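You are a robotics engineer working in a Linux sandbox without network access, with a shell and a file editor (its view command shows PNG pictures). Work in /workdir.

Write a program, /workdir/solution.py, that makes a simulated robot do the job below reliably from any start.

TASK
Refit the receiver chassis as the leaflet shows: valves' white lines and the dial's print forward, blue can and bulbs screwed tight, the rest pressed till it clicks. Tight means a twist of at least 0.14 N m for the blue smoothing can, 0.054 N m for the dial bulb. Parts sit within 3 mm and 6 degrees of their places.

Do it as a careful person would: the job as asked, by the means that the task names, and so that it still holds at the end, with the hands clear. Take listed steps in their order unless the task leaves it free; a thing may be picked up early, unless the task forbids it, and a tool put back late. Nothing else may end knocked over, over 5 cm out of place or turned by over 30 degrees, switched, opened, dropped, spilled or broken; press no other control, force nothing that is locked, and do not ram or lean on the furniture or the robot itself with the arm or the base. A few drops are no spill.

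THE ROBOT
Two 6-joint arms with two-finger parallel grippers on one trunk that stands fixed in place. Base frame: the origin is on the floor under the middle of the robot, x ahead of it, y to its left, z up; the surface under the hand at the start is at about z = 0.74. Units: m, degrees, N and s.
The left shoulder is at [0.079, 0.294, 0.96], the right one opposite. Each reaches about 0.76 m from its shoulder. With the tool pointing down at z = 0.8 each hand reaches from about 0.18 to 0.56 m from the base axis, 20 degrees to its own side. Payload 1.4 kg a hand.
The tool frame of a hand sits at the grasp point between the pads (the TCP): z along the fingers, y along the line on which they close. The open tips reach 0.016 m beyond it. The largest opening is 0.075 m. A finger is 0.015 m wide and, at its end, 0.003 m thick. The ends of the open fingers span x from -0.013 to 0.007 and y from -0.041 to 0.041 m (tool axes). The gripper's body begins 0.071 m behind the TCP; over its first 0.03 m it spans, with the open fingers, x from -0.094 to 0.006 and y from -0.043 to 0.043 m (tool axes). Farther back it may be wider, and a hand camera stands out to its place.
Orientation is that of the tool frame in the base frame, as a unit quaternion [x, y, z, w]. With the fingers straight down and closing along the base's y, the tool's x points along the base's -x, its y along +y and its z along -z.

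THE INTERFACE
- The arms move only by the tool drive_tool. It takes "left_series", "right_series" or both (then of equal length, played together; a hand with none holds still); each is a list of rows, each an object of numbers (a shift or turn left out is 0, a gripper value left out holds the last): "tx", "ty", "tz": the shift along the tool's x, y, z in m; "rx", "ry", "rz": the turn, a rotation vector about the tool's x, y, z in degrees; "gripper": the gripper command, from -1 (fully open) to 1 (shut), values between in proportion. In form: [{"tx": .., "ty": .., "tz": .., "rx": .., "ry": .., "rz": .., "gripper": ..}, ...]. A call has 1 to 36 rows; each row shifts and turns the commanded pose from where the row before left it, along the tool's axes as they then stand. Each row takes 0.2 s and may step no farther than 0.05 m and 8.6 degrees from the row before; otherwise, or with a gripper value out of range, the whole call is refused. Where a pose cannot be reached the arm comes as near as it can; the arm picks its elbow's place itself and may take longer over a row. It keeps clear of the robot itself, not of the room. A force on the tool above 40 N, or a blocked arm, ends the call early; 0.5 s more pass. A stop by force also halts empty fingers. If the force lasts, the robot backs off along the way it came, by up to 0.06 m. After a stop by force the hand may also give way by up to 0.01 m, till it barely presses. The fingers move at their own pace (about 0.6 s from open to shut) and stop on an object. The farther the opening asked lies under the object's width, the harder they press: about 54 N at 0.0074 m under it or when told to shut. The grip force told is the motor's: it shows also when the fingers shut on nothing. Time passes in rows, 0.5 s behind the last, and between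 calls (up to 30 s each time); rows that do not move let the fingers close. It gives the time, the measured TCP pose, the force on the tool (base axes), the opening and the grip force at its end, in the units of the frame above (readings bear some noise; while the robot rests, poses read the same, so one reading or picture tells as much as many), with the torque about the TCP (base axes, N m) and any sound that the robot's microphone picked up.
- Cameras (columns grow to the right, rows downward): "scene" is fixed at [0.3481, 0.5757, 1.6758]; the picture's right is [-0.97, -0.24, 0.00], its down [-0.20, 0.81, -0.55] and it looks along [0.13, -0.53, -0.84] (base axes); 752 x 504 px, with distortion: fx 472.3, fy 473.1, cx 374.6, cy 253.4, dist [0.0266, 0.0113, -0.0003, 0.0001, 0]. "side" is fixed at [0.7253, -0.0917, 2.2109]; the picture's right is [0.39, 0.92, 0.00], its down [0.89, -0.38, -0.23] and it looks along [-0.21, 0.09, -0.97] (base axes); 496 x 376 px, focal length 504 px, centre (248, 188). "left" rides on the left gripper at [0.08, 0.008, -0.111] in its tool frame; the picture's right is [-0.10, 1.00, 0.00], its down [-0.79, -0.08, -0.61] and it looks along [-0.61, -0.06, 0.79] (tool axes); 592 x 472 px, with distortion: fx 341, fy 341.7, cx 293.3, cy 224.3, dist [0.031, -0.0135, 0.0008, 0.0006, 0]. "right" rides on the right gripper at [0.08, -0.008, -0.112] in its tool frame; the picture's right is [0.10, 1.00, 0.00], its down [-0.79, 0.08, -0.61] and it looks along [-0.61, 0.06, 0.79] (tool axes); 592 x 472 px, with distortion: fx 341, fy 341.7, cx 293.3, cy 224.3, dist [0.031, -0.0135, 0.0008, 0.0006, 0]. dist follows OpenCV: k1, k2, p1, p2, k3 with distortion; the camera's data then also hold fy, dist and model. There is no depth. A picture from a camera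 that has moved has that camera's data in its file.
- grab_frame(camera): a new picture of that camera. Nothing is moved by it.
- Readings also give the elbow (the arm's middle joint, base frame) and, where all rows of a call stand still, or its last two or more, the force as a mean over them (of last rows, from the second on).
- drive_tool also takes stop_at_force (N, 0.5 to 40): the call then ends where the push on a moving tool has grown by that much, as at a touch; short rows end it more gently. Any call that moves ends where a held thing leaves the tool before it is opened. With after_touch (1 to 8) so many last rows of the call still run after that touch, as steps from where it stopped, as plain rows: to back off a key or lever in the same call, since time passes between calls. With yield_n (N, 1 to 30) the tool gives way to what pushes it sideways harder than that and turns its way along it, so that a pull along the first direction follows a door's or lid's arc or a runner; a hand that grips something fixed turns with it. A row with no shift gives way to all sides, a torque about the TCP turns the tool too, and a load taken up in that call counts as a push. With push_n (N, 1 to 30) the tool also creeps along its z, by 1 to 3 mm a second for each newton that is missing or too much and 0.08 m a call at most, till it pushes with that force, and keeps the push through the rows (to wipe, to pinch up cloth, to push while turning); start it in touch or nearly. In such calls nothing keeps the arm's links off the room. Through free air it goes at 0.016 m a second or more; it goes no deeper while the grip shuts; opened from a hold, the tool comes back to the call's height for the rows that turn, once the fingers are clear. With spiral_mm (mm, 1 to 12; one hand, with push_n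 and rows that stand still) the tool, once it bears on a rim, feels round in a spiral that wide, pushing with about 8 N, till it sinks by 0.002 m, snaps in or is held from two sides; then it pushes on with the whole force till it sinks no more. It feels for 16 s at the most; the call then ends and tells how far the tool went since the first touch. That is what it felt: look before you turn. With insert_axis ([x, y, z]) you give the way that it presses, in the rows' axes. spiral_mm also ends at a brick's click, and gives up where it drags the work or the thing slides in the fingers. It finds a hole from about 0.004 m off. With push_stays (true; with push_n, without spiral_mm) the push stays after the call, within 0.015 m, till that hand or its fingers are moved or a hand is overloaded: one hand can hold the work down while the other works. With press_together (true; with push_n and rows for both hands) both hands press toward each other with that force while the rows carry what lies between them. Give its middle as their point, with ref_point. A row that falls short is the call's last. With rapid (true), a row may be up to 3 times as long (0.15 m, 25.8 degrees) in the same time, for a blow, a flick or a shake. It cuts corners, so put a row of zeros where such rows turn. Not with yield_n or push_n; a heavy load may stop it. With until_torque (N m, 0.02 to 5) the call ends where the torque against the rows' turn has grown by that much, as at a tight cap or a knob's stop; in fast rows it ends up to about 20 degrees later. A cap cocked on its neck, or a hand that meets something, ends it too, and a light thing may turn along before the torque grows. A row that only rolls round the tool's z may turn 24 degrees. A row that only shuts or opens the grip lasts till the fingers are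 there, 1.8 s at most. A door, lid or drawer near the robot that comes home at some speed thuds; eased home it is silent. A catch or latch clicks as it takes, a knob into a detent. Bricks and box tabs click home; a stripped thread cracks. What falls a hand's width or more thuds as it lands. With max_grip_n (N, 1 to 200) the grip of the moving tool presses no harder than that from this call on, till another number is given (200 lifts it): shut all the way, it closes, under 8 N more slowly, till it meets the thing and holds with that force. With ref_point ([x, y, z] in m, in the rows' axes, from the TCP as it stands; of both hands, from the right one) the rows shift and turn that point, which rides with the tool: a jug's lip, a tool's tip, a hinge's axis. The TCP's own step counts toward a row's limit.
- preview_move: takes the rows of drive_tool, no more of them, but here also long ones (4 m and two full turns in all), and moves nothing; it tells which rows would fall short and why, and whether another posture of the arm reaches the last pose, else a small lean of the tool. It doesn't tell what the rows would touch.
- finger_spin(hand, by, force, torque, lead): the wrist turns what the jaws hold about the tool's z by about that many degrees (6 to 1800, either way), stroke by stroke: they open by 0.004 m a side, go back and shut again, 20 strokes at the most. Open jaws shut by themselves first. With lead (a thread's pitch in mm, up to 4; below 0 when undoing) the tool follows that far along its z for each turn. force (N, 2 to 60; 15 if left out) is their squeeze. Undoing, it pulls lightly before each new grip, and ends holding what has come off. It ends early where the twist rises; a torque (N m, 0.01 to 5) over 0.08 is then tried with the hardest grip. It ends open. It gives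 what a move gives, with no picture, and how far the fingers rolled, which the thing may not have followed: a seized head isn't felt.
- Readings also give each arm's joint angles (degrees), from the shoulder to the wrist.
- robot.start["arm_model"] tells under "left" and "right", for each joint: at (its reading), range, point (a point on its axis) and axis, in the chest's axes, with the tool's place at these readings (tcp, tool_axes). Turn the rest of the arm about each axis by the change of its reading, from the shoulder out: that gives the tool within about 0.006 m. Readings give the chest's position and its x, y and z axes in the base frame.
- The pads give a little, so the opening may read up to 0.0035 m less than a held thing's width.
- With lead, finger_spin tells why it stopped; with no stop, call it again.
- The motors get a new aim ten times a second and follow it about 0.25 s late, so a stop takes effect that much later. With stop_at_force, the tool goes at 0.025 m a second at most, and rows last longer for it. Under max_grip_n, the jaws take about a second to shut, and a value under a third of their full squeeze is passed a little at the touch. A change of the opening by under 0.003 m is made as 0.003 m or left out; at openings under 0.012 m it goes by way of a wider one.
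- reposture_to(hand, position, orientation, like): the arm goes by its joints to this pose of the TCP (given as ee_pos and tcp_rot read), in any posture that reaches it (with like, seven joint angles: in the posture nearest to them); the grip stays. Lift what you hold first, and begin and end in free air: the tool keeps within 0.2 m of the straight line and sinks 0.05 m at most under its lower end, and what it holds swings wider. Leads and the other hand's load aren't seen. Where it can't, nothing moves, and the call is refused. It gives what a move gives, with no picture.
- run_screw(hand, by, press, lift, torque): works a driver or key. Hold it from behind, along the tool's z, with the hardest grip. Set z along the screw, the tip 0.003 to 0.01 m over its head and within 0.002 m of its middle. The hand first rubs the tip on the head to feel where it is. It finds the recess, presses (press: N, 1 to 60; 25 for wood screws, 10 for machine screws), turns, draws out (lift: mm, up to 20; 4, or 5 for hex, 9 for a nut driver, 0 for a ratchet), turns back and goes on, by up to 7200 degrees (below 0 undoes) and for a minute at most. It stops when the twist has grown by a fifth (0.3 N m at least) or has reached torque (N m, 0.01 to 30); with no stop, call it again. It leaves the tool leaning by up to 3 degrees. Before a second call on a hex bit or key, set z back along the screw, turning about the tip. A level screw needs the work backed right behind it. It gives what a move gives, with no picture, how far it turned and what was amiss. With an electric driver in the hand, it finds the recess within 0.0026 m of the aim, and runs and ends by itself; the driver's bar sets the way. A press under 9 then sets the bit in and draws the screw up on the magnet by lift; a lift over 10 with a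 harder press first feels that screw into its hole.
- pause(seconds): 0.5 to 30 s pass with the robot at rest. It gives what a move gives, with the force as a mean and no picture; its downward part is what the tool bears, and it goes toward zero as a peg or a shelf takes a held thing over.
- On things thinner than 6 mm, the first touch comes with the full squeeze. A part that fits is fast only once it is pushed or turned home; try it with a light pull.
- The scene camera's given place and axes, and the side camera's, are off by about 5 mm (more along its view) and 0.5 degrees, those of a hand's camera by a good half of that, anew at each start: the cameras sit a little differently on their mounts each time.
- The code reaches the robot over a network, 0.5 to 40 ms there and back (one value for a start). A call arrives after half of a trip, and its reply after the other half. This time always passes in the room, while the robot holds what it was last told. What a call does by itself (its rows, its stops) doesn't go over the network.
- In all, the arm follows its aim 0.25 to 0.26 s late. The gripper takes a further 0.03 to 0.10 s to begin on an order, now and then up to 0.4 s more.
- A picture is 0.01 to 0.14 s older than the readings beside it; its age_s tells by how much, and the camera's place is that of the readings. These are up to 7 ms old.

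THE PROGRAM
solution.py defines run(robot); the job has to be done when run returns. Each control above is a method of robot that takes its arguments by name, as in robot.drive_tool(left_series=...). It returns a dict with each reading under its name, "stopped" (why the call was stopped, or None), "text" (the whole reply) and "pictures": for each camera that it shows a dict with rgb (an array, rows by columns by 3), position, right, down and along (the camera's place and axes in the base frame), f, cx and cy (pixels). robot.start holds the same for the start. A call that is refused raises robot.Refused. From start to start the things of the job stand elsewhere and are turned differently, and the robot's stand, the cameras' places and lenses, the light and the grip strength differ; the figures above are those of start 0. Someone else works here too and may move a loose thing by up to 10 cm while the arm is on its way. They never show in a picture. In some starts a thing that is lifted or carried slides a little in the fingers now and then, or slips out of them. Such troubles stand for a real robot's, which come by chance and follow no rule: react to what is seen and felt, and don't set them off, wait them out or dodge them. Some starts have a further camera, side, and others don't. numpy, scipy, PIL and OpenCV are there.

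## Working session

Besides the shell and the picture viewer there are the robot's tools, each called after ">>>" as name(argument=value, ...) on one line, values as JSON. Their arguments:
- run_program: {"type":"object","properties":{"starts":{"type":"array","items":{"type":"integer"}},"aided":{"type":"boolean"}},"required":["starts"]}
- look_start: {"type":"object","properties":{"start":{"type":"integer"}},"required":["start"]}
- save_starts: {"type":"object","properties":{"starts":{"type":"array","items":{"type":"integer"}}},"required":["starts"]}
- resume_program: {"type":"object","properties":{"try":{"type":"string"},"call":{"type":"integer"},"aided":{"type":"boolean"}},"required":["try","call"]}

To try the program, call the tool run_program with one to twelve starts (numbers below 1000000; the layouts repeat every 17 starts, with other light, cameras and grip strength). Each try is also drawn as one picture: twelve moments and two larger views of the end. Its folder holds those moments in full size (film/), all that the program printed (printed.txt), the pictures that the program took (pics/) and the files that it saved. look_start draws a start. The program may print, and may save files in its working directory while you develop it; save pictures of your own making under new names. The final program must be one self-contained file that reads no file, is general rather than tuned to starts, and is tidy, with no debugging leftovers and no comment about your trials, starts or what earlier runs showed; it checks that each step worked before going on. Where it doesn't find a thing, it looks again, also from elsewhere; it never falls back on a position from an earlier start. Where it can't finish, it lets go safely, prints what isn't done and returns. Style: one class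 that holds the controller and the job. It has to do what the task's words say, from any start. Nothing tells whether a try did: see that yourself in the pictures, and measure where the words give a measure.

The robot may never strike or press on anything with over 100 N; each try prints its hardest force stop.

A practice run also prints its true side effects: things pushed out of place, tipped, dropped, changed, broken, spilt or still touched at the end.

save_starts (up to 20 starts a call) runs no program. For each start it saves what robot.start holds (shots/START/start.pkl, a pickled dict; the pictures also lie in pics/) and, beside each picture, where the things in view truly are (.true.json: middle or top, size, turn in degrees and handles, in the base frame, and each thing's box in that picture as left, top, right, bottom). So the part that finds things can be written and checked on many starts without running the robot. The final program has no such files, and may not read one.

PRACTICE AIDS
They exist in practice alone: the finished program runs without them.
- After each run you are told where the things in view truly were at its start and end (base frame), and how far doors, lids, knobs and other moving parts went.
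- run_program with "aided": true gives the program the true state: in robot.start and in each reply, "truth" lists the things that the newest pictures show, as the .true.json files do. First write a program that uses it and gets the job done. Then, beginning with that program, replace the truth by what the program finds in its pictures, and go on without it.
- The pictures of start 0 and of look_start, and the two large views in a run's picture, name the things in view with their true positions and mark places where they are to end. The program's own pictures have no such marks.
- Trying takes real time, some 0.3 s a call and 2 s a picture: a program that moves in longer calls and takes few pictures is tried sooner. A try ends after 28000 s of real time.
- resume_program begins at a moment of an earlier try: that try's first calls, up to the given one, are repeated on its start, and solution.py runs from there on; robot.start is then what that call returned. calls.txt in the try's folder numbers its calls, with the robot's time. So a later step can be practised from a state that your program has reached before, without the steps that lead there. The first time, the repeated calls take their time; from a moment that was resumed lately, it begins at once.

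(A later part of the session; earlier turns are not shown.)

```bash
cd /workdir && cat src/b_models.py src/c0_head.py src/c_track.py
```

```text
# ---------------------------------------------------------------- what the things look like
# Sizes in mm. Every thing has its origin under its middle, x to its back, y to the left.

STEEL, BROWN, IVORY, ZINC = (150, 148, 138), (50, 26, 18), (215, 208, 188), (95, 88, 78)
BRASS, BLACK, MAT, WOOD = (165, 118, 25), (32, 31, 29), (65, 95, 68), (175, 132, 88)
COPPER, BLUE, GREEN, CREAM = (170, 70, 25), (35, 58, 135), (35, 95, 55), (225, 200, 150)
TIN, RED, GOLD, GREY = (175, 172, 160), (185, 28, 22), (170, 128, 32), (118, 116, 114)
GRIPPER, BACKDROP = (45, 43, 40), (175, 155, 125)

TABLE_Z = 0.74
DECK, BACK_ROW, MIDDLE_ROW, FRONT_ROW = 42, 58.7, -9.3, -71.3


def white_line(top):
    return [block(IVORY, (-15.5, -15.3), (-1.55, 1.55), (25.8, top)), block(IVORY, (-13.2, -13), (-1.55, 1.55), (11, 17.8))]


def valve(colour, height):
    return [lathe(BROWN, [(0, 0), (12.9, 0), (12.9, 17.8, colour), (14.9, 25.8), (15.25, height / 2 + 6),
                          (13.7, height - 19.7), (10.1, height - 10.8), (3.2, height - 6.2, BRASS),
                          (3.2, height - 0.4), (0, height - 0.4)])] + white_line(height - 31)


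GLASS_VALVE = [lathe(BROWN, [(0, 0), (12.9, 0), (12.9, 17.8), (0, 17.8)]),
               lathe((110, 105, 92), [(12.9, 17.8), (14.9, 25.8), (15.25, 52), (14.4, 77), (0, 77)], trust=0),
               lathe((75, 68, 60), [(14.4, 77), (12.3, 84), (7, 90), (0, 92)], trust=0.5, shiny=True)] + white_line(67)
SCREEN = [lathe(TIN, [(20.1, 0), (20.1, 62), (17.4, 62, (70, 68, 62)), (17.4, 0)], shiny=True)]
COIL_CAN = [lathe(BROWN, [(0, 0), (7.7, 0), (9.7, 2), (9.7, 9, COPPER), (16.7, 9.2), (16.7, 63), (15, 66),
                          (3, 66, BLACK), (0, 66)])]
BLUE_CAN = [lathe(ZINC, [(0, 0), (6.5, 0), (8.5, 2), (8.5, 9.5, BLUE), (15.8, 9.7), (15.8, 67), (13, 70, STEEL), (0, 70)])]
DRUM = [lathe(BRASS, [(0, 0), (5.5, 0), (6, 0.5), (6, 11.7, CREAM), (25, 11.7), (25, 16.8, BLACK), (25, 18.8, CREAM),
                      (25, 23.8), (5.8, 23.8, BRASS), (0, 23.8)])]
PLUG = [lathe(BRASS, [(0, 0), (5, 0), (7, 2), (7, 8.3, GREEN), (10.8, 8.3), (10.8, 24), (9.8, 25), (0, 25)])]
BULB = [lathe(BRASS, [(0, 0), (1.5, 0), (4.6, 3.2), (4.6, 14), (0, 14)]),
        lathe((195, 190, 175), [(5.1, 14), (7.7, 19), (7.3, 26.7), (4.5, 31), (0, 31)], shiny=True)]
DIAL = [block((24, 26, 20), (-2, 2), (-74.8, 74.8), (0, 56)), block(RED, (-2.4, -2.2), (-2, 2), (2, 54)),
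        *(block(GOLD, (-2.2, -2), (y - 0.9, y + 0.9), (2.4, 53.6), trust=0.5) for y in (-70.3, 70.3)),
        *(block(GOLD, (-2.2, -2), (-69.4, 69.4), (z - 0.9, z + 0.9), trust=0.3) for z in (3.3, 52.7))]
STAND = [block(WOOD, (-19.8, 19.8), (-50, 50), (0, 17.7))]
LEAFLET = [hull((205, 190, 165), [(x, y, z) for y in (-212, 212) for x, z in ((0, 2), (3, 0), (146, 262), (149, 260))], 0.3)]
BENCH = [block(MAT, (-400, 400), (-480, 480), (-1, 0), trust=0.15),
         block(WOOD, (-700, 420), (-900, -472), (0, 700), trust=0)]


def part(shape, hand, seat, rest, rim, width, grip, pad=4, over=0, keyed=False, clicks=True, twist=0.0,
         turns=np.arange(-180, 180, 7.5), skews=(0,), backs=(0,)):
    opening = max(width + 14, 28) * MM
    return Data(**locals())


# The leaflet's steps, in their order. seat: where the part's foot ends on the chassis; rest and
# rim: the heights at which it stands loosely and at which it enters; width and grip: across the
# jaws, and the height to hold it at; pad: how far beyond the TCP it is held; over: how far it
# slides down a valve before it enters; twist: the torque that counts as tight.
PARTS = {
    "gold valve": part(valve(GOLD, 82), "left", (BACK_ROW, -2, 42.3), 50.5, 54, 30.5, 44, keyed=True),
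    "red valve": part(valve(RED, 82), "left", (BACK_ROW, 128, 42.3), 50.5, 54, 30.5, 44, keyed=True),
    "first screen": part(SCREEN, "left", (BACK_ROW, 128, 42), 44, 54, 40, 46, over=72),
    "second screen": part(SCREEN, "left", (BACK_ROW, -2, 42), 44, 54, 40, 46, over=72),
    "first coil can": part(COIL_CAN, "right", (BACK_ROW, 63, 42.5), 44, 52, 33.5, 52),
    "second coil can": part(COIL_CAN, "right", (BACK_ROW, -67.1, 42.5), 44, 52, 33.5, 52),
    "black valve": part(valve(BLACK, 86), "left", (MIDDLE_ROW, -66, 42.3), 50.5, 54, 30.5, 46, keyed=True),
    "glass valve": part(GLASS_VALVE, "left", (MIDDLE_ROW, -2, 42.3), 50.5, 54, 30.5, 50, keyed=True),
    "grey valve": part(valve(GREY, 74), "left", (MIDDLE_ROW, 62, 42.3), 50.5, 54, 30.5, 40, keyed=True),
    "blue can": part(BLUE_CAN, "right", (MIDDLE_ROW, -130, 42.7), 48, 53, 31.6, 56, twist=0.14),
    "tuning drum": part(DRUM, "left", (MIDDLE_ROW, 128, 71), 72, 82, 50, 20, pad=9),
    "voltage plug": part(PLUG, "right", (FRONT_ROW, -142, 42), 44, 51, 21.4, 20, pad=12),
    "first bulb": part(BULB, "right", (FRONT_ROW, 102, 56), 59.5, 66.5, 15, 23, pad=10, twist=0.054),
    "second bulb": part(BULB, "right", (FRONT_ROW, -102, 56), 59.5, 66.5, 15, 23, pad=10, twist=0.054),
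    "dial glass": part(DIAL, "right", (-73.3, 0, 42), 42, 66, 4, 49, keyed=True, clicks=False, turns=(-90, 90),
                       skews=range(-20, 21, 4), backs=(0, 35)),
}

# The racks, and the places (mm) of the holes that are cut in them for the parts.
RACKS = {
    "valve tray": {"gold valve": (-64, -33), "red valve": (0, -33), "black valve": (64, -33),
                   "tuning drum": (-64, 33), "grey valve": (0, 33), "glass valve": (64, 33)},
    "can tray": {"second bulb": (-64, -33), "blue can": (0, -33), "second coil can": (64, -33),
                 "first bulb": (-64, 33), "voltage plug": (0, 33), "first coil can": (64, 33)},
    "dial stand": {"dial glass": (0, 0)},
}
HOLE_FLOOR = 6
SCREW_GRIP = 42  # N: the pads slip before a thread can strip
SLIDE, SWIVEL = (2, 0.3, 7, 0.5, 1, 0.5), (3, 0.3, 7, 1, 7, 1)  # mm and degrees: how a part may shift between the pads
SCREENS = ["first screen", "second screen"]
NOWHERE = level((0, 0, -500))


def tray_shape(rack):
    shape = [block(WOOD, (-92, 92), (-60, 60), (0, 15))]
    for name, hole in RACKS[rack].items():
        radius = PARTS[name].shape[0].rz[2, 0] / MM + 1
        shape.append(lathe((110, 78, 45), [(radius, 15.1), (0, 15.1)], hole + (0,), trust=0.7))
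    return shape


def chassis_shape():
    def ring(colour, name, outer, inner, top, floor=()):
        return lathe(colour, [(outer, DECK), (outer, top), (inner + 1.3, top), (inner, top - 1.3), (inner, DECK + 0.2), *floor],
                     PARTS[name].seat[:2] + (0,))

    tuner = (MIDDLE_ROW, 128, 0)
    shape = [block(STEEL, (-94, 94), (-161.5, 161.5), (4.2, DECK), trust=0.5),
             block((125, 112, 95), (-22, 22), (-22, 22), (69.3, 70.8), tuner),
             block((80, 75, 65), (-22, 22), (-22, 22), (DECK, 43.5), tuner, trust=0.3),
             lathe((70, 65, 60), [(17, DECK), (17, 69.3)], tuner, trust=0),
             lathe(BRASS, [(2.9, 70.8), (2.9, 81.1), (1.9, 82.1), (0, 82.1)], tuner),
             block(BLACK, (33.9, 87.4), (-157.9, -104.3), (47.9, 73.7)),
             block(BLACK, (38, 83.4), (-154, -108.3), (73.7, 88), trust=0),
             ring(ZINC, "blue can", 14.9, 8.2, 52.9), ring(BROWN, "voltage plug", 12.8, 7.7, 51)]
    shape += [ring(BROWN, name, 16.9, 13.5, 53.8, [(0, DECK + 0.2)]) for name in PARTS if "valve" in name]
    shape += [ring(IVORY, name, 17, 9.8, 51.7) for name in PARTS if "coil" in name]
    for side in (1, -1):
        shape.append(lathe(BROWN, [(6.7, DECK), (6.7, 55.8, BRASS), (7.5, 55.8), (7.5, 66.6),
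                                   (4.7, 66.6, BROWN), (4.7, 55.8), (0, 55.8)], (FRONT_ROW, side * 102, 0)))
        shape += [block(BLACK, (face * 2.8, face * 5.4), (side * 62.1, side * 79.5), (DECK, 65.9), (-73.3, 0, 0))
                  for face in (1, -1)]
    return shape


def finger_shape(side):
    tip = [(3.7, 0.2, 15.7), (-7.1, 0.2, 17.2), (3.7, 2.6, 15.7), (-7.1, 2.6, 17.2)]
    knuckle = [(3.7, 0.2, -11), (3.7, 7.4, -11), (-19.3, 0.2, 4.2), (-19.3, 4.2, 4.2)]
    root = [(3.7, 24.3, -51.6), (-54.9, 0.2, -51.6), (-54.9, 20, -51.6), (3.7, 0.2, -51.6)]
    return [hull(GRIPPER, np.array(tip + knuckle) * [1, side, 1]),
            hull(GRIPPER, np.array(knuckle + root) * [1, side, 1]),
            block(GRIPPER, (-70, 4), (0, side * 25), (-70, -50), trust=0)]


CHASSIS = chassis_shape()
PALM = [block(GRIPPER, (-94, 7), (-50, 50), (-110, -59), trust=0)]
FINGERS = {side: finger_shape(side) for side in (1, -1)}


def fixture(shape, hands, xs, ys, yaws=(0, -22, 22)):
    return Data(shape=shape, hands=hands, places=[level((x, y, TABLE_Z), yaw) for yaw in yaws for y in ys for x in xs])


# What stands on the bench, which hands look at it, and the middles of the fields in which it is sought.
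FIELD = (35, 35, 0, 0, 0, 4)
POSTURES = [(0, 0), (180, 0), *itertools.product((40, 70, 90, 110), range(0, 360, 20))]
FIXTURES = {
    "chassis": fixture(CHASSIS, HANDS, (0.57, 0.39, 0.75), (0, -0.18, 0.18)),
    "leaflet": fixture(LEAFLET, (), (0.75,), (0, -0.18, 0.18)),
    "valve tray": fixture(tray_shape("valve tray"), ("left",), (0.52, 0.34, 0.7), (0.2, 0.38)),
    "first screen": fixture(SCREEN, ("left",), (0.52, 0.34, 0.7), (0.38, 0.2, 0.02), (0,)),
    "second screen": fixture(SCREEN, ("left",), (0.52, 0.34, 0.7), (0.38, 0.2, 0.02), (0,)),
    "can tray": fixture(tray_shape("can tray"), ("right",), (0.52, 0.34, 0.7), (-0.2, -0.38)),
    "dial stand": fixture(STAND, ("right",), (0.52, 0.34, 0.7), (-0.38, -0.2), range(-135, -20, 22)),
}


def outline_points(shape, every):
    return np.vstack([solid.edges[::every, :3] for solid in shape])


FINGER_POINTS = np.vstack([outline_points(FINGERS[1][:1], 5), outline_points(FINGERS[1][1:], 10)])
BODY_POINTS = np.vstack([
    outline_points(PALM + [block(GRIPPER, (-78, -10), (-34, 34), (-200, -110))], 14),
    outline_points([block(GRIPPER, (-10, 85), (-10, 10), (-127, -117))], 9),
    carry(frame(rot((0, -38 * DEG, 0)), np.array([88, 0, -121]) * MM),
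          outline_points([block(GRIPPER, (-13, 13), (-21, 21), (-13, 13))], 5))])


def hand_points(gap):
    """Points on the hand and its camera, for keeping clear of things."""
    finger = FINGER_POINTS + [0, gap / 2, 0]
    return np.vstack([finger, finger * [1, -1, 1], BODY_POINTS])


def distance_to(solid, points):
    if solid.planes is not None:
        beyond = points @ solid.planes[:, :3].T + solid.planes[:, 3]
    else:
        ends = np.vstack([solid.rz, solid.rz + solid.run])
        x, y, z = (points - solid.at).T
        beyond = np.c_[np.hypot(x, y) - ends[:, 0].max(), z - ends[:, 1].max(), ends[:, 1].min() - z]
    return length(np.maximum(beyond, 0)) + np.minimum(beyond.max(1), 0)


def clearance(obstacles, points, enough=0.05):
    """The least distance from the points to the obstacles (shape, inverse pose)."""
    for shape, back in obstacles:
        local = carry(back, points)
        for solid in shape:
            near = local[length(local - solid.centre) < solid.reach + max(enough, 0)]
            if len(near):
                enough = min(enough, distance_to(solid, near).min())
    return enough


def hold_on(spec, lean, turn, back=0):
    """The tool's pose against a part that it holds, so many mm short of its middle."""
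    pads = level(UP * spec.grip * MM, turn) @ frame(leaning(0, lean), (-back * MM, 0, 0))
    return pads @ level(np.array([4, 0, -spec.pad]) * MM)


def middle_of(shape):
    return UP * outline_points(shape, 4)[:, 2].max() / 2


def tipped(shape, middle, tilt, yaw):
    """The pose of a thing with its middle at a point and its top tilted toward the heading yaw."""
    return level(middle, yaw) @ frame(rot((0, tilt * DEG, 0))) @ level(-middle_of(shape))


def resting(shape, spot, tilt, yaw):
    pose = tipped(shape, spot, tilt, yaw)
    return shifted(pose, UP * (spot[2] - carry(pose, outline_points(shape, 4))[:, 2].min()))


def likeliest(views, shape, poses, shifts):
    """Each pose at the shift that suits the studied views best, the best first. Things mostly stand or lie level."""
    found = []
    for pose in poses:
        worth = np.mean([likeness(view, shape, pose, shifts) for view in views], 0)
        worth -= 20 * np.maximum(TABLE_Z - 0.002 - carry(pose, outline_points(shape, 4))[:, 2].min() - shifts[:, 2], 0)
        usual = np.interp(tilt_of(pose), (0, 15, 65, 83, 93, 105, 150, 180), (1, 0, 0, 1, 1, 0, 0, -1))
        pose = shifted(pose, shifts[worth.argmax()])
        found.append(Data(worth=worth.max() + 0.06 * usual, pose=pose, middle=carry(pose, middle_of(shape))))
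    return sorted(found, key=lambda guess: -guess.worth)


def pinned_down(views, shape, middle):
    """How a thing lies that several studied views show near a point."""
    for shifts in (lattice((35, 35, 49), 7), lattice((9, 9, 9), 3)):
        guesses = likeliest(views, shape, [tipped(shape, middle, *posture) for posture in POSTURES], shifts)
        middle = guesses[0].middle
    guesses = guesses[:12] + likeliest(views, shape, [tipped(shape, middle, 0, 0)], lattice((12, 12, 12), 2))
    for angle, step in ((8, 2), (5, 1.5), (3, 1)):
        nods = [frame(rot(axis * angle * DEG / MM), middle_of(shape)) @ level(-middle_of(shape))
                for axis in lattice((1, 1, 0), 1)]
        guesses = [likeliest(views, shape, guess.pose @ nods, lattice([step] * 3, step))[0] for guess in guesses]
    return max(guesses, key=lambda guess: guess.worth)


class Trouble(Exception):
    """A step did not work out."""


class Halted(Trouble):
    """An arm did not get to where it was sent."""


class ChassisRefit:
    """Sees the bench, drives both arms and fits the parts in the leaflet's order."""

    def __init__(self, robot):
        self.robot = robot
        self.nodes, self.arms, self.cov = {}, {}, np.zeros((0, 0))
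        self.done, self.threaded, self.missed, self.astray = set(), set(), set(), set()
        self.sounds, self.entered, self.grasp = "", None, None
        self.unread = {name for name in PARTS if "valve" in name}
        self.seats = {name: spec.seat for name, spec in PARTS.items()}
        start = robot.start
        chest = frame(np.array(start["chest axes"]).T, start["chest position"])
        self.add("bench", None, level((0.6, 0, TABLE_Z)), BENCH, (10, 10, 0, 0, 0, 0.5))
        self.fixed = [camera for camera in ("scene", "side") if camera in start["pictures"]]
        for camera in self.fixed:
            view = make_view(start["pictures"][camera], camera)
            self.add(view.camera, None, view.pose, spread=(4, 4, 7, 0.4, 0.4, 0.4))
        for hand in HANDS:
            arm = self.arms[hand] = make_arm(start["arm_model"][hand], chest)
            arm.slot, arm.errors = self.new_slot(len(ARM_SPREAD)), ARM_ERRORS.copy()
            self.cov[arm.slot, arm.slot] = np.diag(ARM_SPREAD ** 2)
            arm.aim = arm.read = reading(start, hand)
            arm.mount = inv(arm.read) @ make_view(start["pictures"][hand], hand).pose
            arm.holds, arm.droop, arm.doubt = None, np.zeros(6), 1.0
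            self.add(hand + " flange", hand, np.eye(4), spread=(1.2, 1.2, 1.2, 0.2, 0.2, 0.2))
            self.add(hand + " hand", hand + " flange", np.eye(4), PALM, PLAY)
            self.add(hand + " camera", hand + " hand", arm.mount, spread=(2.5, 2.5, 3, 0.3, 0.3, 0.3))
        for name, spec in FIXTURES.items():
            self.add(name, None, NOWHERE, spec.shape)
            for child, hole in RACKS.get(name, {}).items():
                self.add(child, name, level(np.r_[hole, HOLE_FLOOR] * MM), self.shape_of(child), (0.6, 0.6, 0, 0.5, 0.5, 0))
        self.take(start)

    # ------------------------------------------------------------ belief
    # Things, hands and cameras form a tree of frames. One Kalman filter holds
    # the error of every frame against its parent and the arms' joint errors.

    def add(self, name, parent, local, shape=(), spread=(0,) * 6):
        """Enter a frame, or enter it anew, with a spread in mm and degrees."""
        if name in self.nodes:
            slot = self.nodes[name].slot
            self.cov[slot] = self.cov[:, slot] = 0
        else:
            slot = self.new_slot(6)
        self.nodes[name] = Data(parent=parent, local=local, shape=shape, slot=slot)
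        self.loosen(name, spread)

    def new_slot(self, size):
        self.cov = np.pad(self.cov, (0, size))
        return slice(len(self.cov) - size, len(self.cov))

    def loosen(self, name, spread, axes=np.eye(4)):
        """Doubt a frame by so many mm and degrees more, along and about the given axes."""
        slot, root = self.nodes[name].slot, adjoint(axes) * spread * np.repeat([MM, DEG], 3)
        self.cov[slot, slot] += root @ root.T

    def pose(self, name, change=None):
        """Where a frame is in the room, optionally under a change of the belief."""
        if name is None:
            return np.eye(4)
        if name in HANDS:
            arm = self.arms[name]
            return self.true_tool(name, arm.read, arm.joints, 0 if change is None else change[arm.slot])
        node = self.nodes[name]
        pose = self.pose(node.parent, change) @ node.local
        return pose if change is None else pose @ nudge(change[node.slot])

    def twist(self, name):
        """How a frame moves in the room for each entry of the belief."""
        out = np.zeros((6, len(self.cov)))
        if name in HANDS:
            arm = self.arms[name]
            _, axes, points = chain(arm, arm.joints)
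            by_joints = np.hstack([np.cross(points, axes), axes]).T @ joint_terms(arm, arm.joints)
            out[:, arm.slot] = np.hstack([by_joints, adjoint(level(arm.points[0]))])
        elif name is not None:
            out = self.twist(self.nodes[name].parent)
            out[:, self.nodes[name].slot] = adjoint(self.pose(name))
        return out

    def true_tool(self, hand, read, joints, change=0):
        """Where the tool truly is when the motors read this pose."""
        arm = self.arms[hand]
        errors, foot = arm.errors + change, level(arm.points[0])
        bent = chain(arm, joints + joint_terms(arm, joints) @ errors[:10] / DEG)[0]
        return foot @ nudge(errors[10:]) @ inv(foot) @ bent @ inv(chain(arm, joints)[0]) @ read

    def adopt(self, fit):
        for node in self.nodes.values():
            node.local = node.local @ nudge(fit.change[node.slot])
        for arm in self.arms.values():
            arm.errors = arm.errors + fit.change[arm.slot]
        self.cov = (fit.cov + fit.cov.T) / 2

    # ------------------------------------------------------------ fitting shapes to pictures

    def scene_for(self, view, change=None):
        camera = inv(self.pose(view.camera, change))
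        return {name: (node.shape, camera @ self.pose(name, change))
                for name, node in self.nodes.items() if len(node.shape)}

    def edges_of(self, view, names, change=None, spacing=4):
        scene = self.scene_for(view, change)
        found = {name: expected_edges(view, scene, name, spacing) for name in names}
        found = {name: edges for name, edges in found.items() if edges}
        if sum(len(edges.points) for edges in found.values()) < 10:
            return None
        keys = vars(next(iter(found.values())))
        edges = Data(**{key: np.concatenate([vars(e)[key] for e in found.values()]) for key in keys})
        edges.thing = np.repeat(np.arange(len(found)), [len(e.points) for e in found.values()])
        edges.names = list(found)
        edges.twists = [self.twist(name) - self.twist(view.camera) for name in found]
        return edges

    def placed(self, view, edges, change):
        """The edge points in the camera, and how they move there with the belief."""
        camera = inv(self.pose(view.camera, change))
        points = np.zeros_like(edges.points)
        moves = np.zeros(points.shape + (len(self.cov),))
        for k, (name, twist) in enumerate(zip(edges.names, edges.twists)):
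            own = edges.thing == k
            room = carry(self.pose(name, change), edges.points[own])
            lever = np.cross(np.eye(3)[:, None], room).transpose(1, 2, 0)
            points[own], moves[own] = carry(camera, room), camera[:3, :3] @ (twist[:3] + lever @ twist[3:])
        return points, moves

    def guesses(self, view, edges, count):
        """Try a grid over what the belief leaves open; the best separate changes."""
        points, moves = self.placed(view, edges, None)
        values, vectors = np.linalg.eigh(self.cov)
        root = vectors * np.sqrt(np.maximum(values, 0))
        flow = (lens_slope(view, points) @ moves @ root).reshape(-1, len(root))
        power, modes = np.linalg.eigh(flow.T @ flow / len(points))
        size, modes = np.sqrt(np.maximum(power[::-1][:4], 1e-9)), root @ modes[:, ::-1][:, :4]
        step = 2.0
        while np.prod(2 * (3.2 * size // step) + 1) > 40000:
            step *= 1.1
        axes = [np.arange(-(3.2 * s // step), 3.2 * s // step + 1) * step for s in size]
        grid = np.stack(np.meshgrid(*axes), -1).reshape(-1, 4)
        grid = grid[length(grid / size) < 4]
        pick = np.unique(np.linspace(0, len(points) - 1, 160).astype(int))
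        few = Data(normals=edges.normals[pick].astype(np.float32), step=edges.step[pick].astype(np.float32))
        soft = softened(view, step / 2.5) if step > 2.5 else view
        shifts = (moves[pick] @ modes / size).transpose(0, 2, 1)
        score = []
        for part in np.array_split(grid, len(grid) // 2000 + 1):
            pixels = project(view, (points[pick, None] + part @ shifts).astype(np.float32))
            score.append(edges.weight[pick] @ edge_response(soft, few, pixels, strict=True)[1])
        score = np.concatenate(score) / edges.weight[pick].sum() - 0.003 * length(grid / size) ** 2
        best, floor = [], score.max() - 0.4 * abs(score.max())
        while len(best) < count and score.max() >= floor:
            top = grid[score.argmax()]
            best.append(modes @ (top / size))
            score[length(grid - top) < 2.6 * step] = -9
        return best

    def refine(self, view, edges, change, reaches):
        """Pull the edges onto the picture's, weighing that against the belief."""
        for reach in reaches:
            points, moves = self.placed(view, edges, change)
            offset, sure = match_edges(view, edges, project(view, points), reach)
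            rows = (edges.normals[:, None] @ lens_slope(view, points) @ moves)[:, 0]
            wanted, left = offset + rows @ change, offset
            for scale in (0.6 * reach, 0.4 * reach, 0.25 * reach):
                weight = sure * edges.weight / (1 + (left / scale) ** 2) ** 2
                weight = weight / (0.5 + weight.sum() / 120)
                known = rows.T * weight
                cov = np.linalg.solve(np.eye(len(self.cov)) + self.cov @ known @ rows, self.cov)
                change = cov @ known @ wanted
                left = wanted - rows @ change
        agree = sure * np.exp(-0.5 * left ** 2) * edges.weight
        counts = np.bincount(edges.thing, edges.weight)
        return Data(change=change, cov=cov, score=agree.sum() / counts.sum(), count=counts.sum(),
                    each=dict(zip(edges.names, np.bincount(edges.thing, agree) / counts)),
                    counts=dict(zip(edges.names, counts)))

    def fit(self, view, names, tries=4, spacing=4):
        """The best fit of the named things to the picture; None if out of sight."""
        edges = self.edges_of(view, names, spacing=spacing)
        if edges is None:
            return None
        fits = [self.refine(view, edges, guess, (5, 3, 3)) for guess in self.guesses(view, edges, tries)]
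        best = max(fits, key=lambda fit: fit.score)
        edges = self.edges_of(view, names, best.change, spacing * 0.75)
        return self.refine(view, edges, best.change, (4, 3, 2.5)) if edges else None
```

```bash
cd /workdir && cat src/d_move.py src/e_look.py src/f_find.py src/g_plan.py
```

```text
    # ------------------------------------------------------------ moving

    def take(self, reply, hands=HANDS):
        """Take in new readings. The farther a hand has moved, the less is known of its play."""
        self.reply, self.sounds = reply, self.sounds + str(reply.get("heard", ""))
        for hand in hands:
            arm = self.arms[hand]
            moved = as_six(inv(arm.read) @ reading(reply, hand))
            arm.read, arm.gap = reading(reply, hand), reply[hand + "_finger_gap"]
            arm.joints = np.array(reply[hand + "_joint angles"])[arm.real]
            kept = np.exp(-length(moved[:3]) / 0.04 - length(moved[3:]) / 0.3)
            arm.droop, arm.doubt = arm.droop * kept ** 0.15, 1 - (1 - arm.doubt) * kept ** 0.3
            node = self.nodes[hand + " hand"]
            node.local = nudge(kept * as_six(node.local))
            self.cov[node.slot] *= kept
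            self.cov[:, node.slot] *= kept
            self.loosen(hand + " hand", PLAY * np.sqrt(1.2 - kept ** 2))
            for side, name in zip(FINGERS, fingers_of(hand)):
                self.add(name, hand + " hand", level((0, side * arm.gap / 2, 0)), FINGERS[side])

    def aim_for(self, hand, pose):
        """What to ask of the motors for the hand truly to be at this pose."""
        arm = self.arms[hand]
        wanted = pose @ inv(self.nodes[hand + " flange"].local @ self.nodes[hand + " hand"].local)
        aim = wanted @ inv(self.true_tool(hand, arm.read, arm.joints)) @ arm.read
        for _ in range(3):
            aim = wanted @ inv(self.true_tool(hand, aim, solve_arm(arm, aim)[0])) @ aim
        return aim @ nudge(arm.droop)

    def drive(self, hand, aims, gap=None, **options):
        """Send the arm through these motor poses, one row each; False if it is stopped on the way."""
        arm = self.arms[hand]
        for _ in range(2):
            aims = [bent(arm, aim) for aim in aims]
            aims = [aim for a, b in zip([arm.aim] + aims, aims) for aim in straight(a, b, 0.048, 8.4)]
        for first in range(0, len(aims), 36):
            rows, last = [], arm.aim
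            for aim in aims[first:first + 36]:
                step = as_six(inv(last) @ aim) / np.repeat([1, DEG], 3)
                rows.append(dict(zip(("tx", "ty", "tz", "rx", "ry", "rz"), step.tolist())))
                if gap is not None:
                    rows[-1]["gripper"] = float(np.clip(1 - 2 * gap / 0.075, -1, 1))
                last = aim
            self.take(self.robot.drive_tool(**{hand + "_series": rows}, **options), [hand])
            arm.aim = last
            if self.reply["stopped"] or "out of reach" in self.reply["text"]:
                self.hold_still(hand)
                break
        self.check_grip(hand)
        return arm.aim is aims[-1]

    def hold_still(self, hand):
        """After a call that was cut short, give the arms a known command again: where they are."""
        self.take(self.reply)
        for arm in self.arms.values():
            arm.aim = bent(arm, arm.read)
        aim = self.arms[hand].aim
        with suppress(self.robot.Refused):
            self.take(self.robot.reposture_to(
                hand=hand, position=aim[:3, 3].tolist(), like=list(self.reply[hand + "_joint angles"]),
                orientation=Rotation.from_matrix(aim[:3, :3]).as_quat().tolist()))

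    def move(self, hand, pose, gap=None, step=0.012):
        """Bring the hand straight to a true pose in free air."""
        arm, aim = self.arms[hand], self.aim_for(hand, pose)
        foot = aim @ self.nodes[arm.holds].local if arm.holds else aim
        self.settle(hand, straight(arm.aim, eased(arm, aim, foot[:3, 3], 1.2), step, 3), gap)

    def settle(self, hand, aims, gap=None, before=()):
        """Go through these motor poses to rest in free air, and learn how far the arm droops there."""
        arm = self.arms[hand]
        if not self.drive(hand, [*before, *shaken(arm, aims)], gap):
            raise Halted(f"the {hand} arm was stopped on its way")
        if apart(arm.read, arm.aim)[0] < 14:
            arm.droop = arm.droop + arm.doubt * (as_six(inv(arm.read) @ arm.aim) - arm.droop)
            arm.doubt = 0.5

    def set_gap(self, hand, gap, force=200):
        return self.drive(hand, [self.arms[hand].aim], gap, max_grip_n=force)

    def obstacles(self, but=()):
        return [(node.shape, inv(self.pose(name))) for name, node in self.nodes.items()
                if len(node.shape) and name not in but and not (node.parent or "").startswith(HANDS)]

    def elbow_room(self, hand, pose):
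        """The gap between the forearm or wrist and the bench's side wall."""
        return clearance([(BENCH[1:], inv(self.pose("bench")))], limb(self.arms[hand], pose), 0.1) - 0.045

    def carried_points(self, hand, gap):
        points, held = hand_points(gap), self.arms[hand].holds
        if held:
            points = np.vstack([points, carry(self.nodes[held].local, outline_points(PARTS[held].shape, 6))])
        return points

    def travel(self, hand, pose, gap=None):
        """Go to a true pose through free air, by the lowest way that keeps clear of all things."""
        arm = self.arms[hand]
        obstacles = self.obstacles()
        points = self.carried_points(hand, max(arm.gap, gap or 0))
        goal = self.aim_for(hand, pose)
        goal = raised(arm, goal, goal[2, 3])

        def room(aims):
            true = [self.true_tool(hand, aim, solve_arm(arm, aim)[0]) for aim in aims]
            return np.array([clearance(obstacles, carry(tool, points), self.elbow_room(hand, tool)) for tool in true])

        best = None
        for rise in (None, 0.0, 0.02, 0.04, 0.07, 0.1, 0.13, 0.16):
            ends = [arm.aim, goal]
            if rise is not None:
                ends = [raised(arm, end, max(arm.aim[2, 3], goal[2, 3]) + rise) for end in ends]
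            legs = [(straight, arm.aim, ends[0]), (partial(swung, arm), *ends), (straight, ends[1], goal)]
            way = [arm.aim] + [aim for make, a, b in legs for aim in make(a, b, 0.012, 5)]
            free = room(way)
            walked = np.cumsum([0] + [length(b[:3, 3] - a[:3, 3]) for a, b in zip(way, way[1:])])
            wanted = np.minimum(np.minimum(free[0] + 0.2 * walked, free[-1] + 0.2 * (walked[-1] - walked)), 0.022)
            spare = (free - wanted).min()
            if best is None or spare > best[0]:
                best = spare, legs
            if spare > -0.003:
                break
        aims = []
        for (make, a, b), step in zip(best[1], (0.02, 0.035, 0.02)):
            if length(as_six(inv(a) @ b)) > 1e-4:
                aims += make(a, b, step) + [b]
        self.settle(hand, [goal], gap, aims[:-1])

    def park(self, hand):
        rest = frame(leaning(0, 15), (0.26, 0.31 if hand == "left" else -0.31, 0.98))
        if apart(self.pose(hand + " hand"), rest)[0] > 40:
            self.travel(hand, rest)

    # ------------------------------------------------------------ looking

    def picture(self, camera):
        reply = self.robot.grab_frame(camera=camera)
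        self.sounds += str(reply.get("heard", ""))
        return make_view(reply["pictures"][camera], camera)

    def standing(self):
        """The things that are on the bench, not in a hand."""
        return [name for name, node in self.nodes.items()
                if len(node.shape) and not (node.parent or "").startswith(HANDS)]

    def update(self, view, names, least=0.3, **options):
        """Fit the things to the picture and believe the result if it is good."""
        fit = self.fit(view, names, **options)
        if fit is None or fit.score < least:
            return None
        self.adopt(fit)
        return fit

    def trial(self, view, names, doubted, spread, axes=np.eye(4)):
        """The fit that results if one frame is doubted more; the belief stays as it is."""
        kept = self.cov.copy()
        self.loosen(doubted, spread, axes)
        fit, self.cov = self.fit(view, names), kept
        return fit

    def follow(self, view, name):
        """Find a held part again: as it sat in the fingers, or shifted if that fits clearly better."""
        self.loosen(name, (0.2, 0, 0.2, 0, 0.7, 0), self.pivot(name))
        fit = self.fit(view, [name])
        for spread, gain in ((SLIDE, 0.08), (SWIVEL, 0.18)):
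            if fit and name != self.entered:
                moved = self.trial(view, [name], name, spread, self.pivot(name))
                if moved and moved.score > max(fit.score + gain, 0.35):
                    fit = moved
        if fit and fit.score > 0.25:
            self.adopt(fit)
            view.seen[name] = fit.score

    def pivot(self, name):
        """A frame in a held part at the spot between the pads: y along the jaws, z up the part."""
        hand = inv(self.nodes[name].local)
        return level(carry(hand, (-4 * MM, 0, self.grasp.pad * MM)), heading_of(hand[:, 1]) - 90)

    def look(self, hand, patient=True):
        """Take a picture with a hand's camera and bring the belief up to it."""
        view = self.picture(hand)
        self.update(view, fingers_of(hand), 0.45)
        things = [name for name in self.standing() if name not in ("bench", "leaflet")]
        fit = self.fit(view, things)
        if fit and fit.score < 0.45:
            fit = self.trial(view, things, hand + " hand", 3 * PLAY)
        view.seen = {name: 0 for name in things if fit and fit.counts.get(name, 0) > 12}
        view.missing = set()
        if fit and fit.score > 0.35:
            self.adopt(fit)
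            view.seen = {name: fit.each[name] for name in view.seen}
            for name in things:
                if fit.counts.get(name, 0) > 40 and view.seen[name] < 0.35 and self.nodes[name].parent is None:
                    self.catch_up(view, name)
        elif fit and patient:  # the arm may still be swinging
            self.take(self.robot.pause(seconds=2.5), [hand])
            return self.look(hand, False)
        for arm in self.arms.values():
            if arm.holds:
                self.follow(view, arm.holds)
        return view

    def catch_up(self, view, name):
        """Follow a thing that has been pushed a little, or note that it is gone."""
        fit = self.trial(view, self.group(name), name, (7, 7, 0, 0, 0, 3))
        if fit and fit.score > max(view.seen[name] + 0.15, 0.45):
            self.adopt(fit)
            view.seen.update(fit.each)
        elif view.seen[name] < 0.2:
            view.missing.add(name)

    def face(self, hand, point, swing=0, slant=25):
        """Look at a point with a hand's camera, from swing degrees aside of the arm's
        own way there, with the hand leaning by about slant degrees."""
        arm, other = self.arms[hand], other_than(hand)
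        heading = heading_of(point - arm.points[0])
        obstacles, points = self.obstacles(), self.carried_points(hand, 0.075)
        avoid = carry(self.pose(other + " hand"), self.carried_points(other, self.arms[other].gap))[::4]
        other_limb, best = limb(self.arms[other], self.arms[other].read), None
        for share, lean, far in itertools.product((1, 0.5, 0), range(slant - 20, 60, 10), np.arange(0.26, 0.5, 0.04)):
            sight = carry(arm.mount, far * unit(np.array([0, -0.3, 1])))
            pose = frame(leaning(heading + swing * share, lean), point) @ level(-sight)
            own = carry(pose, points)
            worth = min(1, solve_arm(arm, pose)[1] / 10, (own[:, 2].min() - TABLE_Z - 0.1) / 0.03,
                        clearance(obstacles, own, self.elbow_room(hand, pose)) / 0.035,
                        (cdist(own[::4], avoid).min() - 0.06) / 0.06,
                        (cdist(limb(arm, pose), other_limb).min() - 0.12) / 0.06)
            worth -= abs(lean - slant) / 200 + far - 0.6 * share
            if best is None or worth > best[0]:
                best = worth, pose
        with suppress(Halted):
            self.travel(hand, best[1], None if arm.holds else 0.075)
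        return self.look(hand)

    # ------------------------------------------------------------ finding things

    def group(self, name):
        """A thing and what stands in it."""
        return [name] + [child for child, node in self.nodes.items() if node.parent == name]

    def known(self, name):
        return bool(self.pose(name)[2, 3] > 0)

    def shape_of(self, name):
        """A part's shape; a valve's is without its white line till that has been seen."""
        return PARTS[name].shape[:-2] if name in self.unread else PARTS[name].shape

    def middle(self, name):
        return carry(self.pose(name), middle_of(self.nodes[name].shape))

    def seek(self, view, name, places):
        """Search the picture for a thing in the fields around these places; True if it is found."""
        node, kept = self.nodes[name], self.cov.copy()
        best = Data(worth=1.9, fit=None)
        for twin, (shape, pose) in self.scene_for(view).items():
            if shape is node.shape and twin != name and self.known(twin) and pose[2, 3] > 0.05:
                view = painted_out(view, carry(pose, outline_points(shape, 3)))
        for place in places:
            self.add(name, None, place, node.shape, FIELD)
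            fit = self.fit(view, self.group(name), spacing=3)
            if fit and fit.score > 0.4 and (fit.score - 0.25) * fit.count ** 0.5 > best.worth:
                best = Data(worth=(fit.score - 0.25) * fit.count ** 0.5, fit=fit, node=self.nodes[name])
                if fit.score > 0.58 and best.worth > 4:
                    break
        self.nodes[name], self.cov = best.node if best.fit else node, kept
        if best.fit:
            self.adopt(best.fit)
            self.loosen(name, (2, 2, 0, 0, 0, 1))
        return best.fit is not None

    def inspect(self, hand, name, swing=0):
        """Look closely at where a thing is believed to be; True if it is there."""
        if name == "dial stand":
            swing -= 35
        view = self.face(hand, carry(self.pose(name), UP * 0.03), swing)
        if view.seen.get(name, 0) < 0.35 and not self.seek(view, name, [self.pose(name)]):
            return False
        for valve_name in self.unread & set(self.group(name)):
            self.read_line(view, valve_name)
        return True

    def sweep(self, hand, name):
        """Search the bench for a thing with a hand's camera, field by field."""
        places = FIXTURES[name].places
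        for middle in dict.fromkeys(tuple(place[:3, 3]) for place in places):
            self.nodes[name].local = NOWHERE
            near = [place for place in places if tuple(place[:3, 3]) == middle]
            if self.seek(self.face(hand, np.array(middle)), name, near) and self.inspect(hand, name):
                return
        self.nodes[name].local = NOWHERE

    def overview(self):
        """Pictures of the fixed cameras, with the arms out of the way."""
        for hand in HANDS:
            self.park(hand)
        return [self.picture(camera) for camera in self.fixed]

    def survey(self, doubted=()):
        """Seek from afar whatever is not where it is believed to be, then
        look at that from near by, which also shows each arm's errors."""
        views, first_time = self.overview(), not any(map(self.known, SCREENS))
        for view in views:
            self.update(view, ["bench"])
        lost = {}
        for name in FIXTURES:
            if self.nodes[name].parent is None and not any(self.update(view, self.group(name), 0.42, spacing=3) for view in views):
                lost[name] = [self.pose(name) @ level((0, 0, 0), yaw) for yaw in (0, -22, 22)] + FIXTURES[name].places
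                self.nodes[name].local = NOWHERE
        for name, places in lost.items():
            if not any(self.seek(view, name, places) for view in views):
                self.nodes[name].local = places[0]
        if first_time and all(map(self.known, SCREENS)):
            self.nodes.update(zip(SCREENS, sorted(map(self.nodes.get, SCREENS), key=lambda node: node.local[0, 3])))
        for hand, name in itertools.product(HANDS[::-1], FIXTURES):
            if hand in FIXTURES[name].hands and (name in lost or name in doubted):
                self.park(other_than(hand))
                wanted = name == "chassis" or set(self.group(name)) & set(PARTS)
                if not (self.known(name) and self.inspect(hand, name)) and wanted:
                    self.sweep(hand, name)

    def study(self, view):
        return studied(view, self.scene_for(view), self.pose(view.camera))

    def gaze(self, point, swing=0):
        """A steep view of a point from the nearer hand, studied for what is odd in it."""
        hand = self.nearer_hand(level(point))
        self.park(other_than(hand))
        return self.study(self.face(hand, point, swing, 5 if swing else -5))

    def hunting_grounds(self, last):
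        """Views, each with the middle of its field and the shifts to try: where a part was last, then everywhere."""
        yield self.gaze(last), last, lattice((130, 130, 0), 5)
        for view in self.overview():
            for y in (-0.24, 0.3)[::int(np.copysign(1, -last[1]))]:
                yield self.study(view), np.array([0.5, y, last[2]]), lattice((270, 1000 * abs(y) + 30, 0), 7)
        for field in sorted(lattice((200, 400, 0), 200) + (0.54, 0.03, last[2]), key=lambda field: length(field - last)):
            yield self.gaze(field), field, lattice((130, 130, 0), 5)

    def hunt(self, name):
        """Find a part that has fallen or been put elsewhere, however it lies."""
        if "valve" in name:
            self.unread.add(name)
        shape, tried = self.shape_of(name), [NOWHERE[:3, 3]]
        last = np.r_[(self.pose(name) if self.known(name) else self.seat(name))[:2, 3], TABLE_Z + 0.015]
        self.add(name, None, NOWHERE, shape)
        for view, field, shifts in self.hunting_grounds(last):
            poses = [resting(shape, field, *posture) for posture in POSTURES]
            for _ in range(2):
                guess = likeliest([view], shape, poses, shifts[cdist(field + shifts, tried).min(1) > 0.04])[0]
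                if guess.worth < 0.1:
                    break
                tried.append(np.r_[guess.middle[:2], field[2]])
                guess = pinned_down([self.gaze(guess.middle, swing) for swing in (40, -40, 0)], shape, guess.middle)
                solid = self.obstacles(but=[part for part in PARTS if "valve" in part and name in SCREENS])
                if guess.worth > 0.05 + 0.18 * np.mean([s.trust for s in shape]) and clearance(solid, [guess.middle]) > 0:
                    self.add(name, None, guess.pose, shape)
                    self.loosen(name, (2, 2, 2, 2, 2, 0), level(middle_of(shape)))
                    return self.astray.discard(name)
        raise Trouble(f"the {name} is nowhere to be seen")

    def read_line(self, view, name):
        """Turn a valve in the belief to where the picture shows its white line."""
        scene = self.scene_for(view)
        pose, node = scene[name][1], self.nodes[name]
        angles = np.arange(-180, 180, 2)
        out = -np.c_[np.cos(angles * DEG), np.sin(angles * DEG), 0 * angles]
        rings = [(13.1, 13), (13.1, 15)] + [(15.4, height) for height in (27, 28.5, 30, 38.5, 40, 41.5)]
        points = carry(pose, np.array([out * radius + UP * height for radius, height in rings]) * MM)
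        white = sample(view.image, project(view, points)).min(2)
        ridge = (white - np.maximum(np.roll(white, 6, 1), np.roll(white, -6, 1))) / (white + 20)
        shown = ((out @ unit(inv(pose)[:3, 3] * [1, 1, 0]) > 0.45)
                 & (cast(scene, unit(points[4]))[2] == list(scene).index(name)))
        score = np.where(shown, np.percentile(ridge, 30, axis=0), 0)
        if score.max() < 0.15:
            return
        best = angles[sum(np.roll(score, k) for k in range(-2, 3)).argmax()]
        if name in self.unread or abs(best) > 5:
            self.add(name, node.parent, node.local @ level((0, 0, 0), best), PARTS[name].shape, (1, 1, 0.3, 0.7, 0.7, 4))
            self.unread.discard(name)

    # ------------------------------------------------------------ choosing a grasp

    def seat(self, name, yaw=0.0, height=None):
        """Where a part belongs, or that place at another height over the chassis' foot (mm)."""
        x, y, z = self.seats[name]
        return self.pose("chassis") @ level(np.array([x, y, z if height is None else height]) * MM, yaw)

    def nearer_hand(self, pose):
        return min(HANDS, key=lambda hand: length(pose[:3, 3] - self.arms[hand].points[0]))

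    def ease(self, hand, pose, rise, points, obstacles, at_tips=0.006):
        """How well the hand can work from this pose up: 1 with reach and room to spare, below 0 not."""
        arm = self.arms[hand]
        aside = abs(wrap(heading_of(pose[:, 1]) - 90 - heading_of(pose[:3, 3] - arm.points[0])))
        if solve_arm(arm, pose)[1] < -10:
            return -2.0
        aim = self.aim_for(hand, pose) @ inv(nudge(arm.droop))
        reach = min(solve_arm(arm, shifted(aim, UP * up))[1] for up in (0, rise)) / 10
        if reach < -0.5:
            return reach
        tips = length(points * [1, 0, 1]) < 0.025
        room = min(clearance(obstacles, carry(pose, points[tips]), at_tips) / at_tips,
                   clearance(obstacles, carry(pose, points[~tips]), 0.011) / 0.011, self.elbow_room(hand, pose) / 0.01)
        return min(reach, room) + 0.1 * min(max(reach, room), 1) - 0.1 - aside / 900

    def plan(self, name, hand, goal, keyed, rise, lower=0.0):
        """The most upright hold on a part that suits both where it is and where it goes."""
        spec, source = PARTS[name], self.pose(name)
        turns, lying = np.array(spec.turns), tilt_of(source) > 25
        ease = partial(self.ease, hand, points=hand_points(spec.opening), obstacles=self.obstacles(but=[name]),
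                       at_tips=0.0025 if lying else 0.006)
        leans = sorted(range(-130, 135, 10), key=abs) if lying else range(0, 75, 5)
        if lying:
            spec = Data(**{**vars(spec), "pad": max(spec.pad + 2, 11), "grip": spec.grip * (1 - lower), "skews": (0,)})
        best = Data(worth=-np.inf, ease=-np.inf)
        for lean, skew, back in itertools.product(leans, spec.skews, spec.backs):
            cost = abs(lean) / 150 + abs(skew) / 70 + back / 200
            if best.worth > 1 - cost:
                continue
            holds = [hold_on(spec, lean, turn, back) for turn in turns]
            taking = np.array([ease(source @ level((0, 0, 0), skew) @ hold, 0.04) for hold in holds])
            if taking.max() - cost < best.worth:
                continue
            putting = np.array([ease(goal @ hold, rise) for hold in holds])
            hidden = np.maximum(np.abs(turns) - 45, 0) / 150 * ("valve" in name)  # its line should face the camera
            take, put = ((np.minimum(taking, putting) - hidden).argmax(),) * 2 if keyed else (taking.argmax(), putting.argmax())
            least = min(taking[take], putting[put])
            if least - cost - keyed * hidden[take] > best.worth:
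                best = Data(worth=least - cost - keyed * hidden[take], ease=least, hand=hand, hold=holds[take],
                            yaw=turns[put] - turns[take], skew=skew, pad=spec.pad)
        return best

    def plan_fitting(self, name):
        """The best hold that takes a part straight to its place."""
        spec = PARTS[name]
        plan = partial(self.plan, name, goal=self.seat(name), keyed=spec.keyed, rise=(spec.rim + spec.over - spec.seat[2] + 10) * MM)
        own = plan(spec.hand)
        return own if own.ease > 0.1 else max(own, plan(other_than(spec.hand)), key=lambda grasp: grasp.ease)

    def plan_changing(self, name):
        """A hold that brings an awkward part to a free spot on the mat near the robot: standing, with
        its line the right way if that can be done, or else lying so that it can be taken well next."""
        spec, pose = PARTS[name], self.pose(name)
        shoulder, obstacles = self.arms[spec.hand].points[0], self.obstacles(but=[name, "bench"])
        spots = [np.array([x, y * np.sign(shoulder[1]), TABLE_Z]) for x, y in ((0.32, 0.05), (0.3, 0.13), (0.32, -0.05))]
        spots.sort(key=lambda spot: -clearance(obstacles, spot[None], 0.07))
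        outward, lying = heading_of(spots[0] - shoulder), tilt_of(pose) > 25
        keyed = spec.keyed and not lying
        turn = 170 if name in self.unread else wrap(outward + 25 - yaw_of(pose))
        goals = [level(spot, yaw_of(pose) + turn * share)
                 for share in ((1, 0.6, 0.3) if keyed else (0,)) for spot in spots[:2] if spec.shape is not BULB]
        if lying or not goals:
            goals += [resting(spec.shape, spots[0], 90, outward + aside) for aside in (0, 180, 60, -60)]
        best = Data(ease=-np.inf)
        for lower, goal in itertools.product((0, 0.35, 0.7) if lying else (0,), goals):
            grasp = self.plan(name, self.nearer_hand(pose), goal, keyed, 0.03, lower)
            if grasp.ease > best.ease + 0.08:
                best, grasp.goal = grasp, goal @ level((0, 0, 0), grasp.yaw)
            if best.ease > 0.3:
                break
        if best.ease < -0.2:
            raise Trouble(f"the {name} lies where the fingers cannot take it")
        return best

    def plan_turning(self, name):
        """The hold on a screwed part from which the nearer hand can turn it well and far clockwise."""
        spec, place = PARTS[name], self.seat(name)
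        hand = self.nearer_hand(place)
        ease = partial(self.ease, hand, points=hand_points(spec.opening), obstacles=self.obstacles(but=[name]))
        best = Data(worth=-np.inf)
        for lean in range(0, 55, 5):
            worth = [ease(place @ hold_on(spec, lean, turn), 0.01) for turn in spec.turns]
            for steps in range(4, 25):
                span = np.min([np.roll(worth, k) for k in range(steps + 1)], 0) - 2.5 / steps - lean / 150
                if span.max() > best.worth:
                    best = Data(worth=span.max(), hand=hand, hold=hold_on(spec, lean, spec.turns[span.argmax()]), yaw=0,
                                skew=0, pad=spec.pad, sweep=7.5 * steps)
        return best
```

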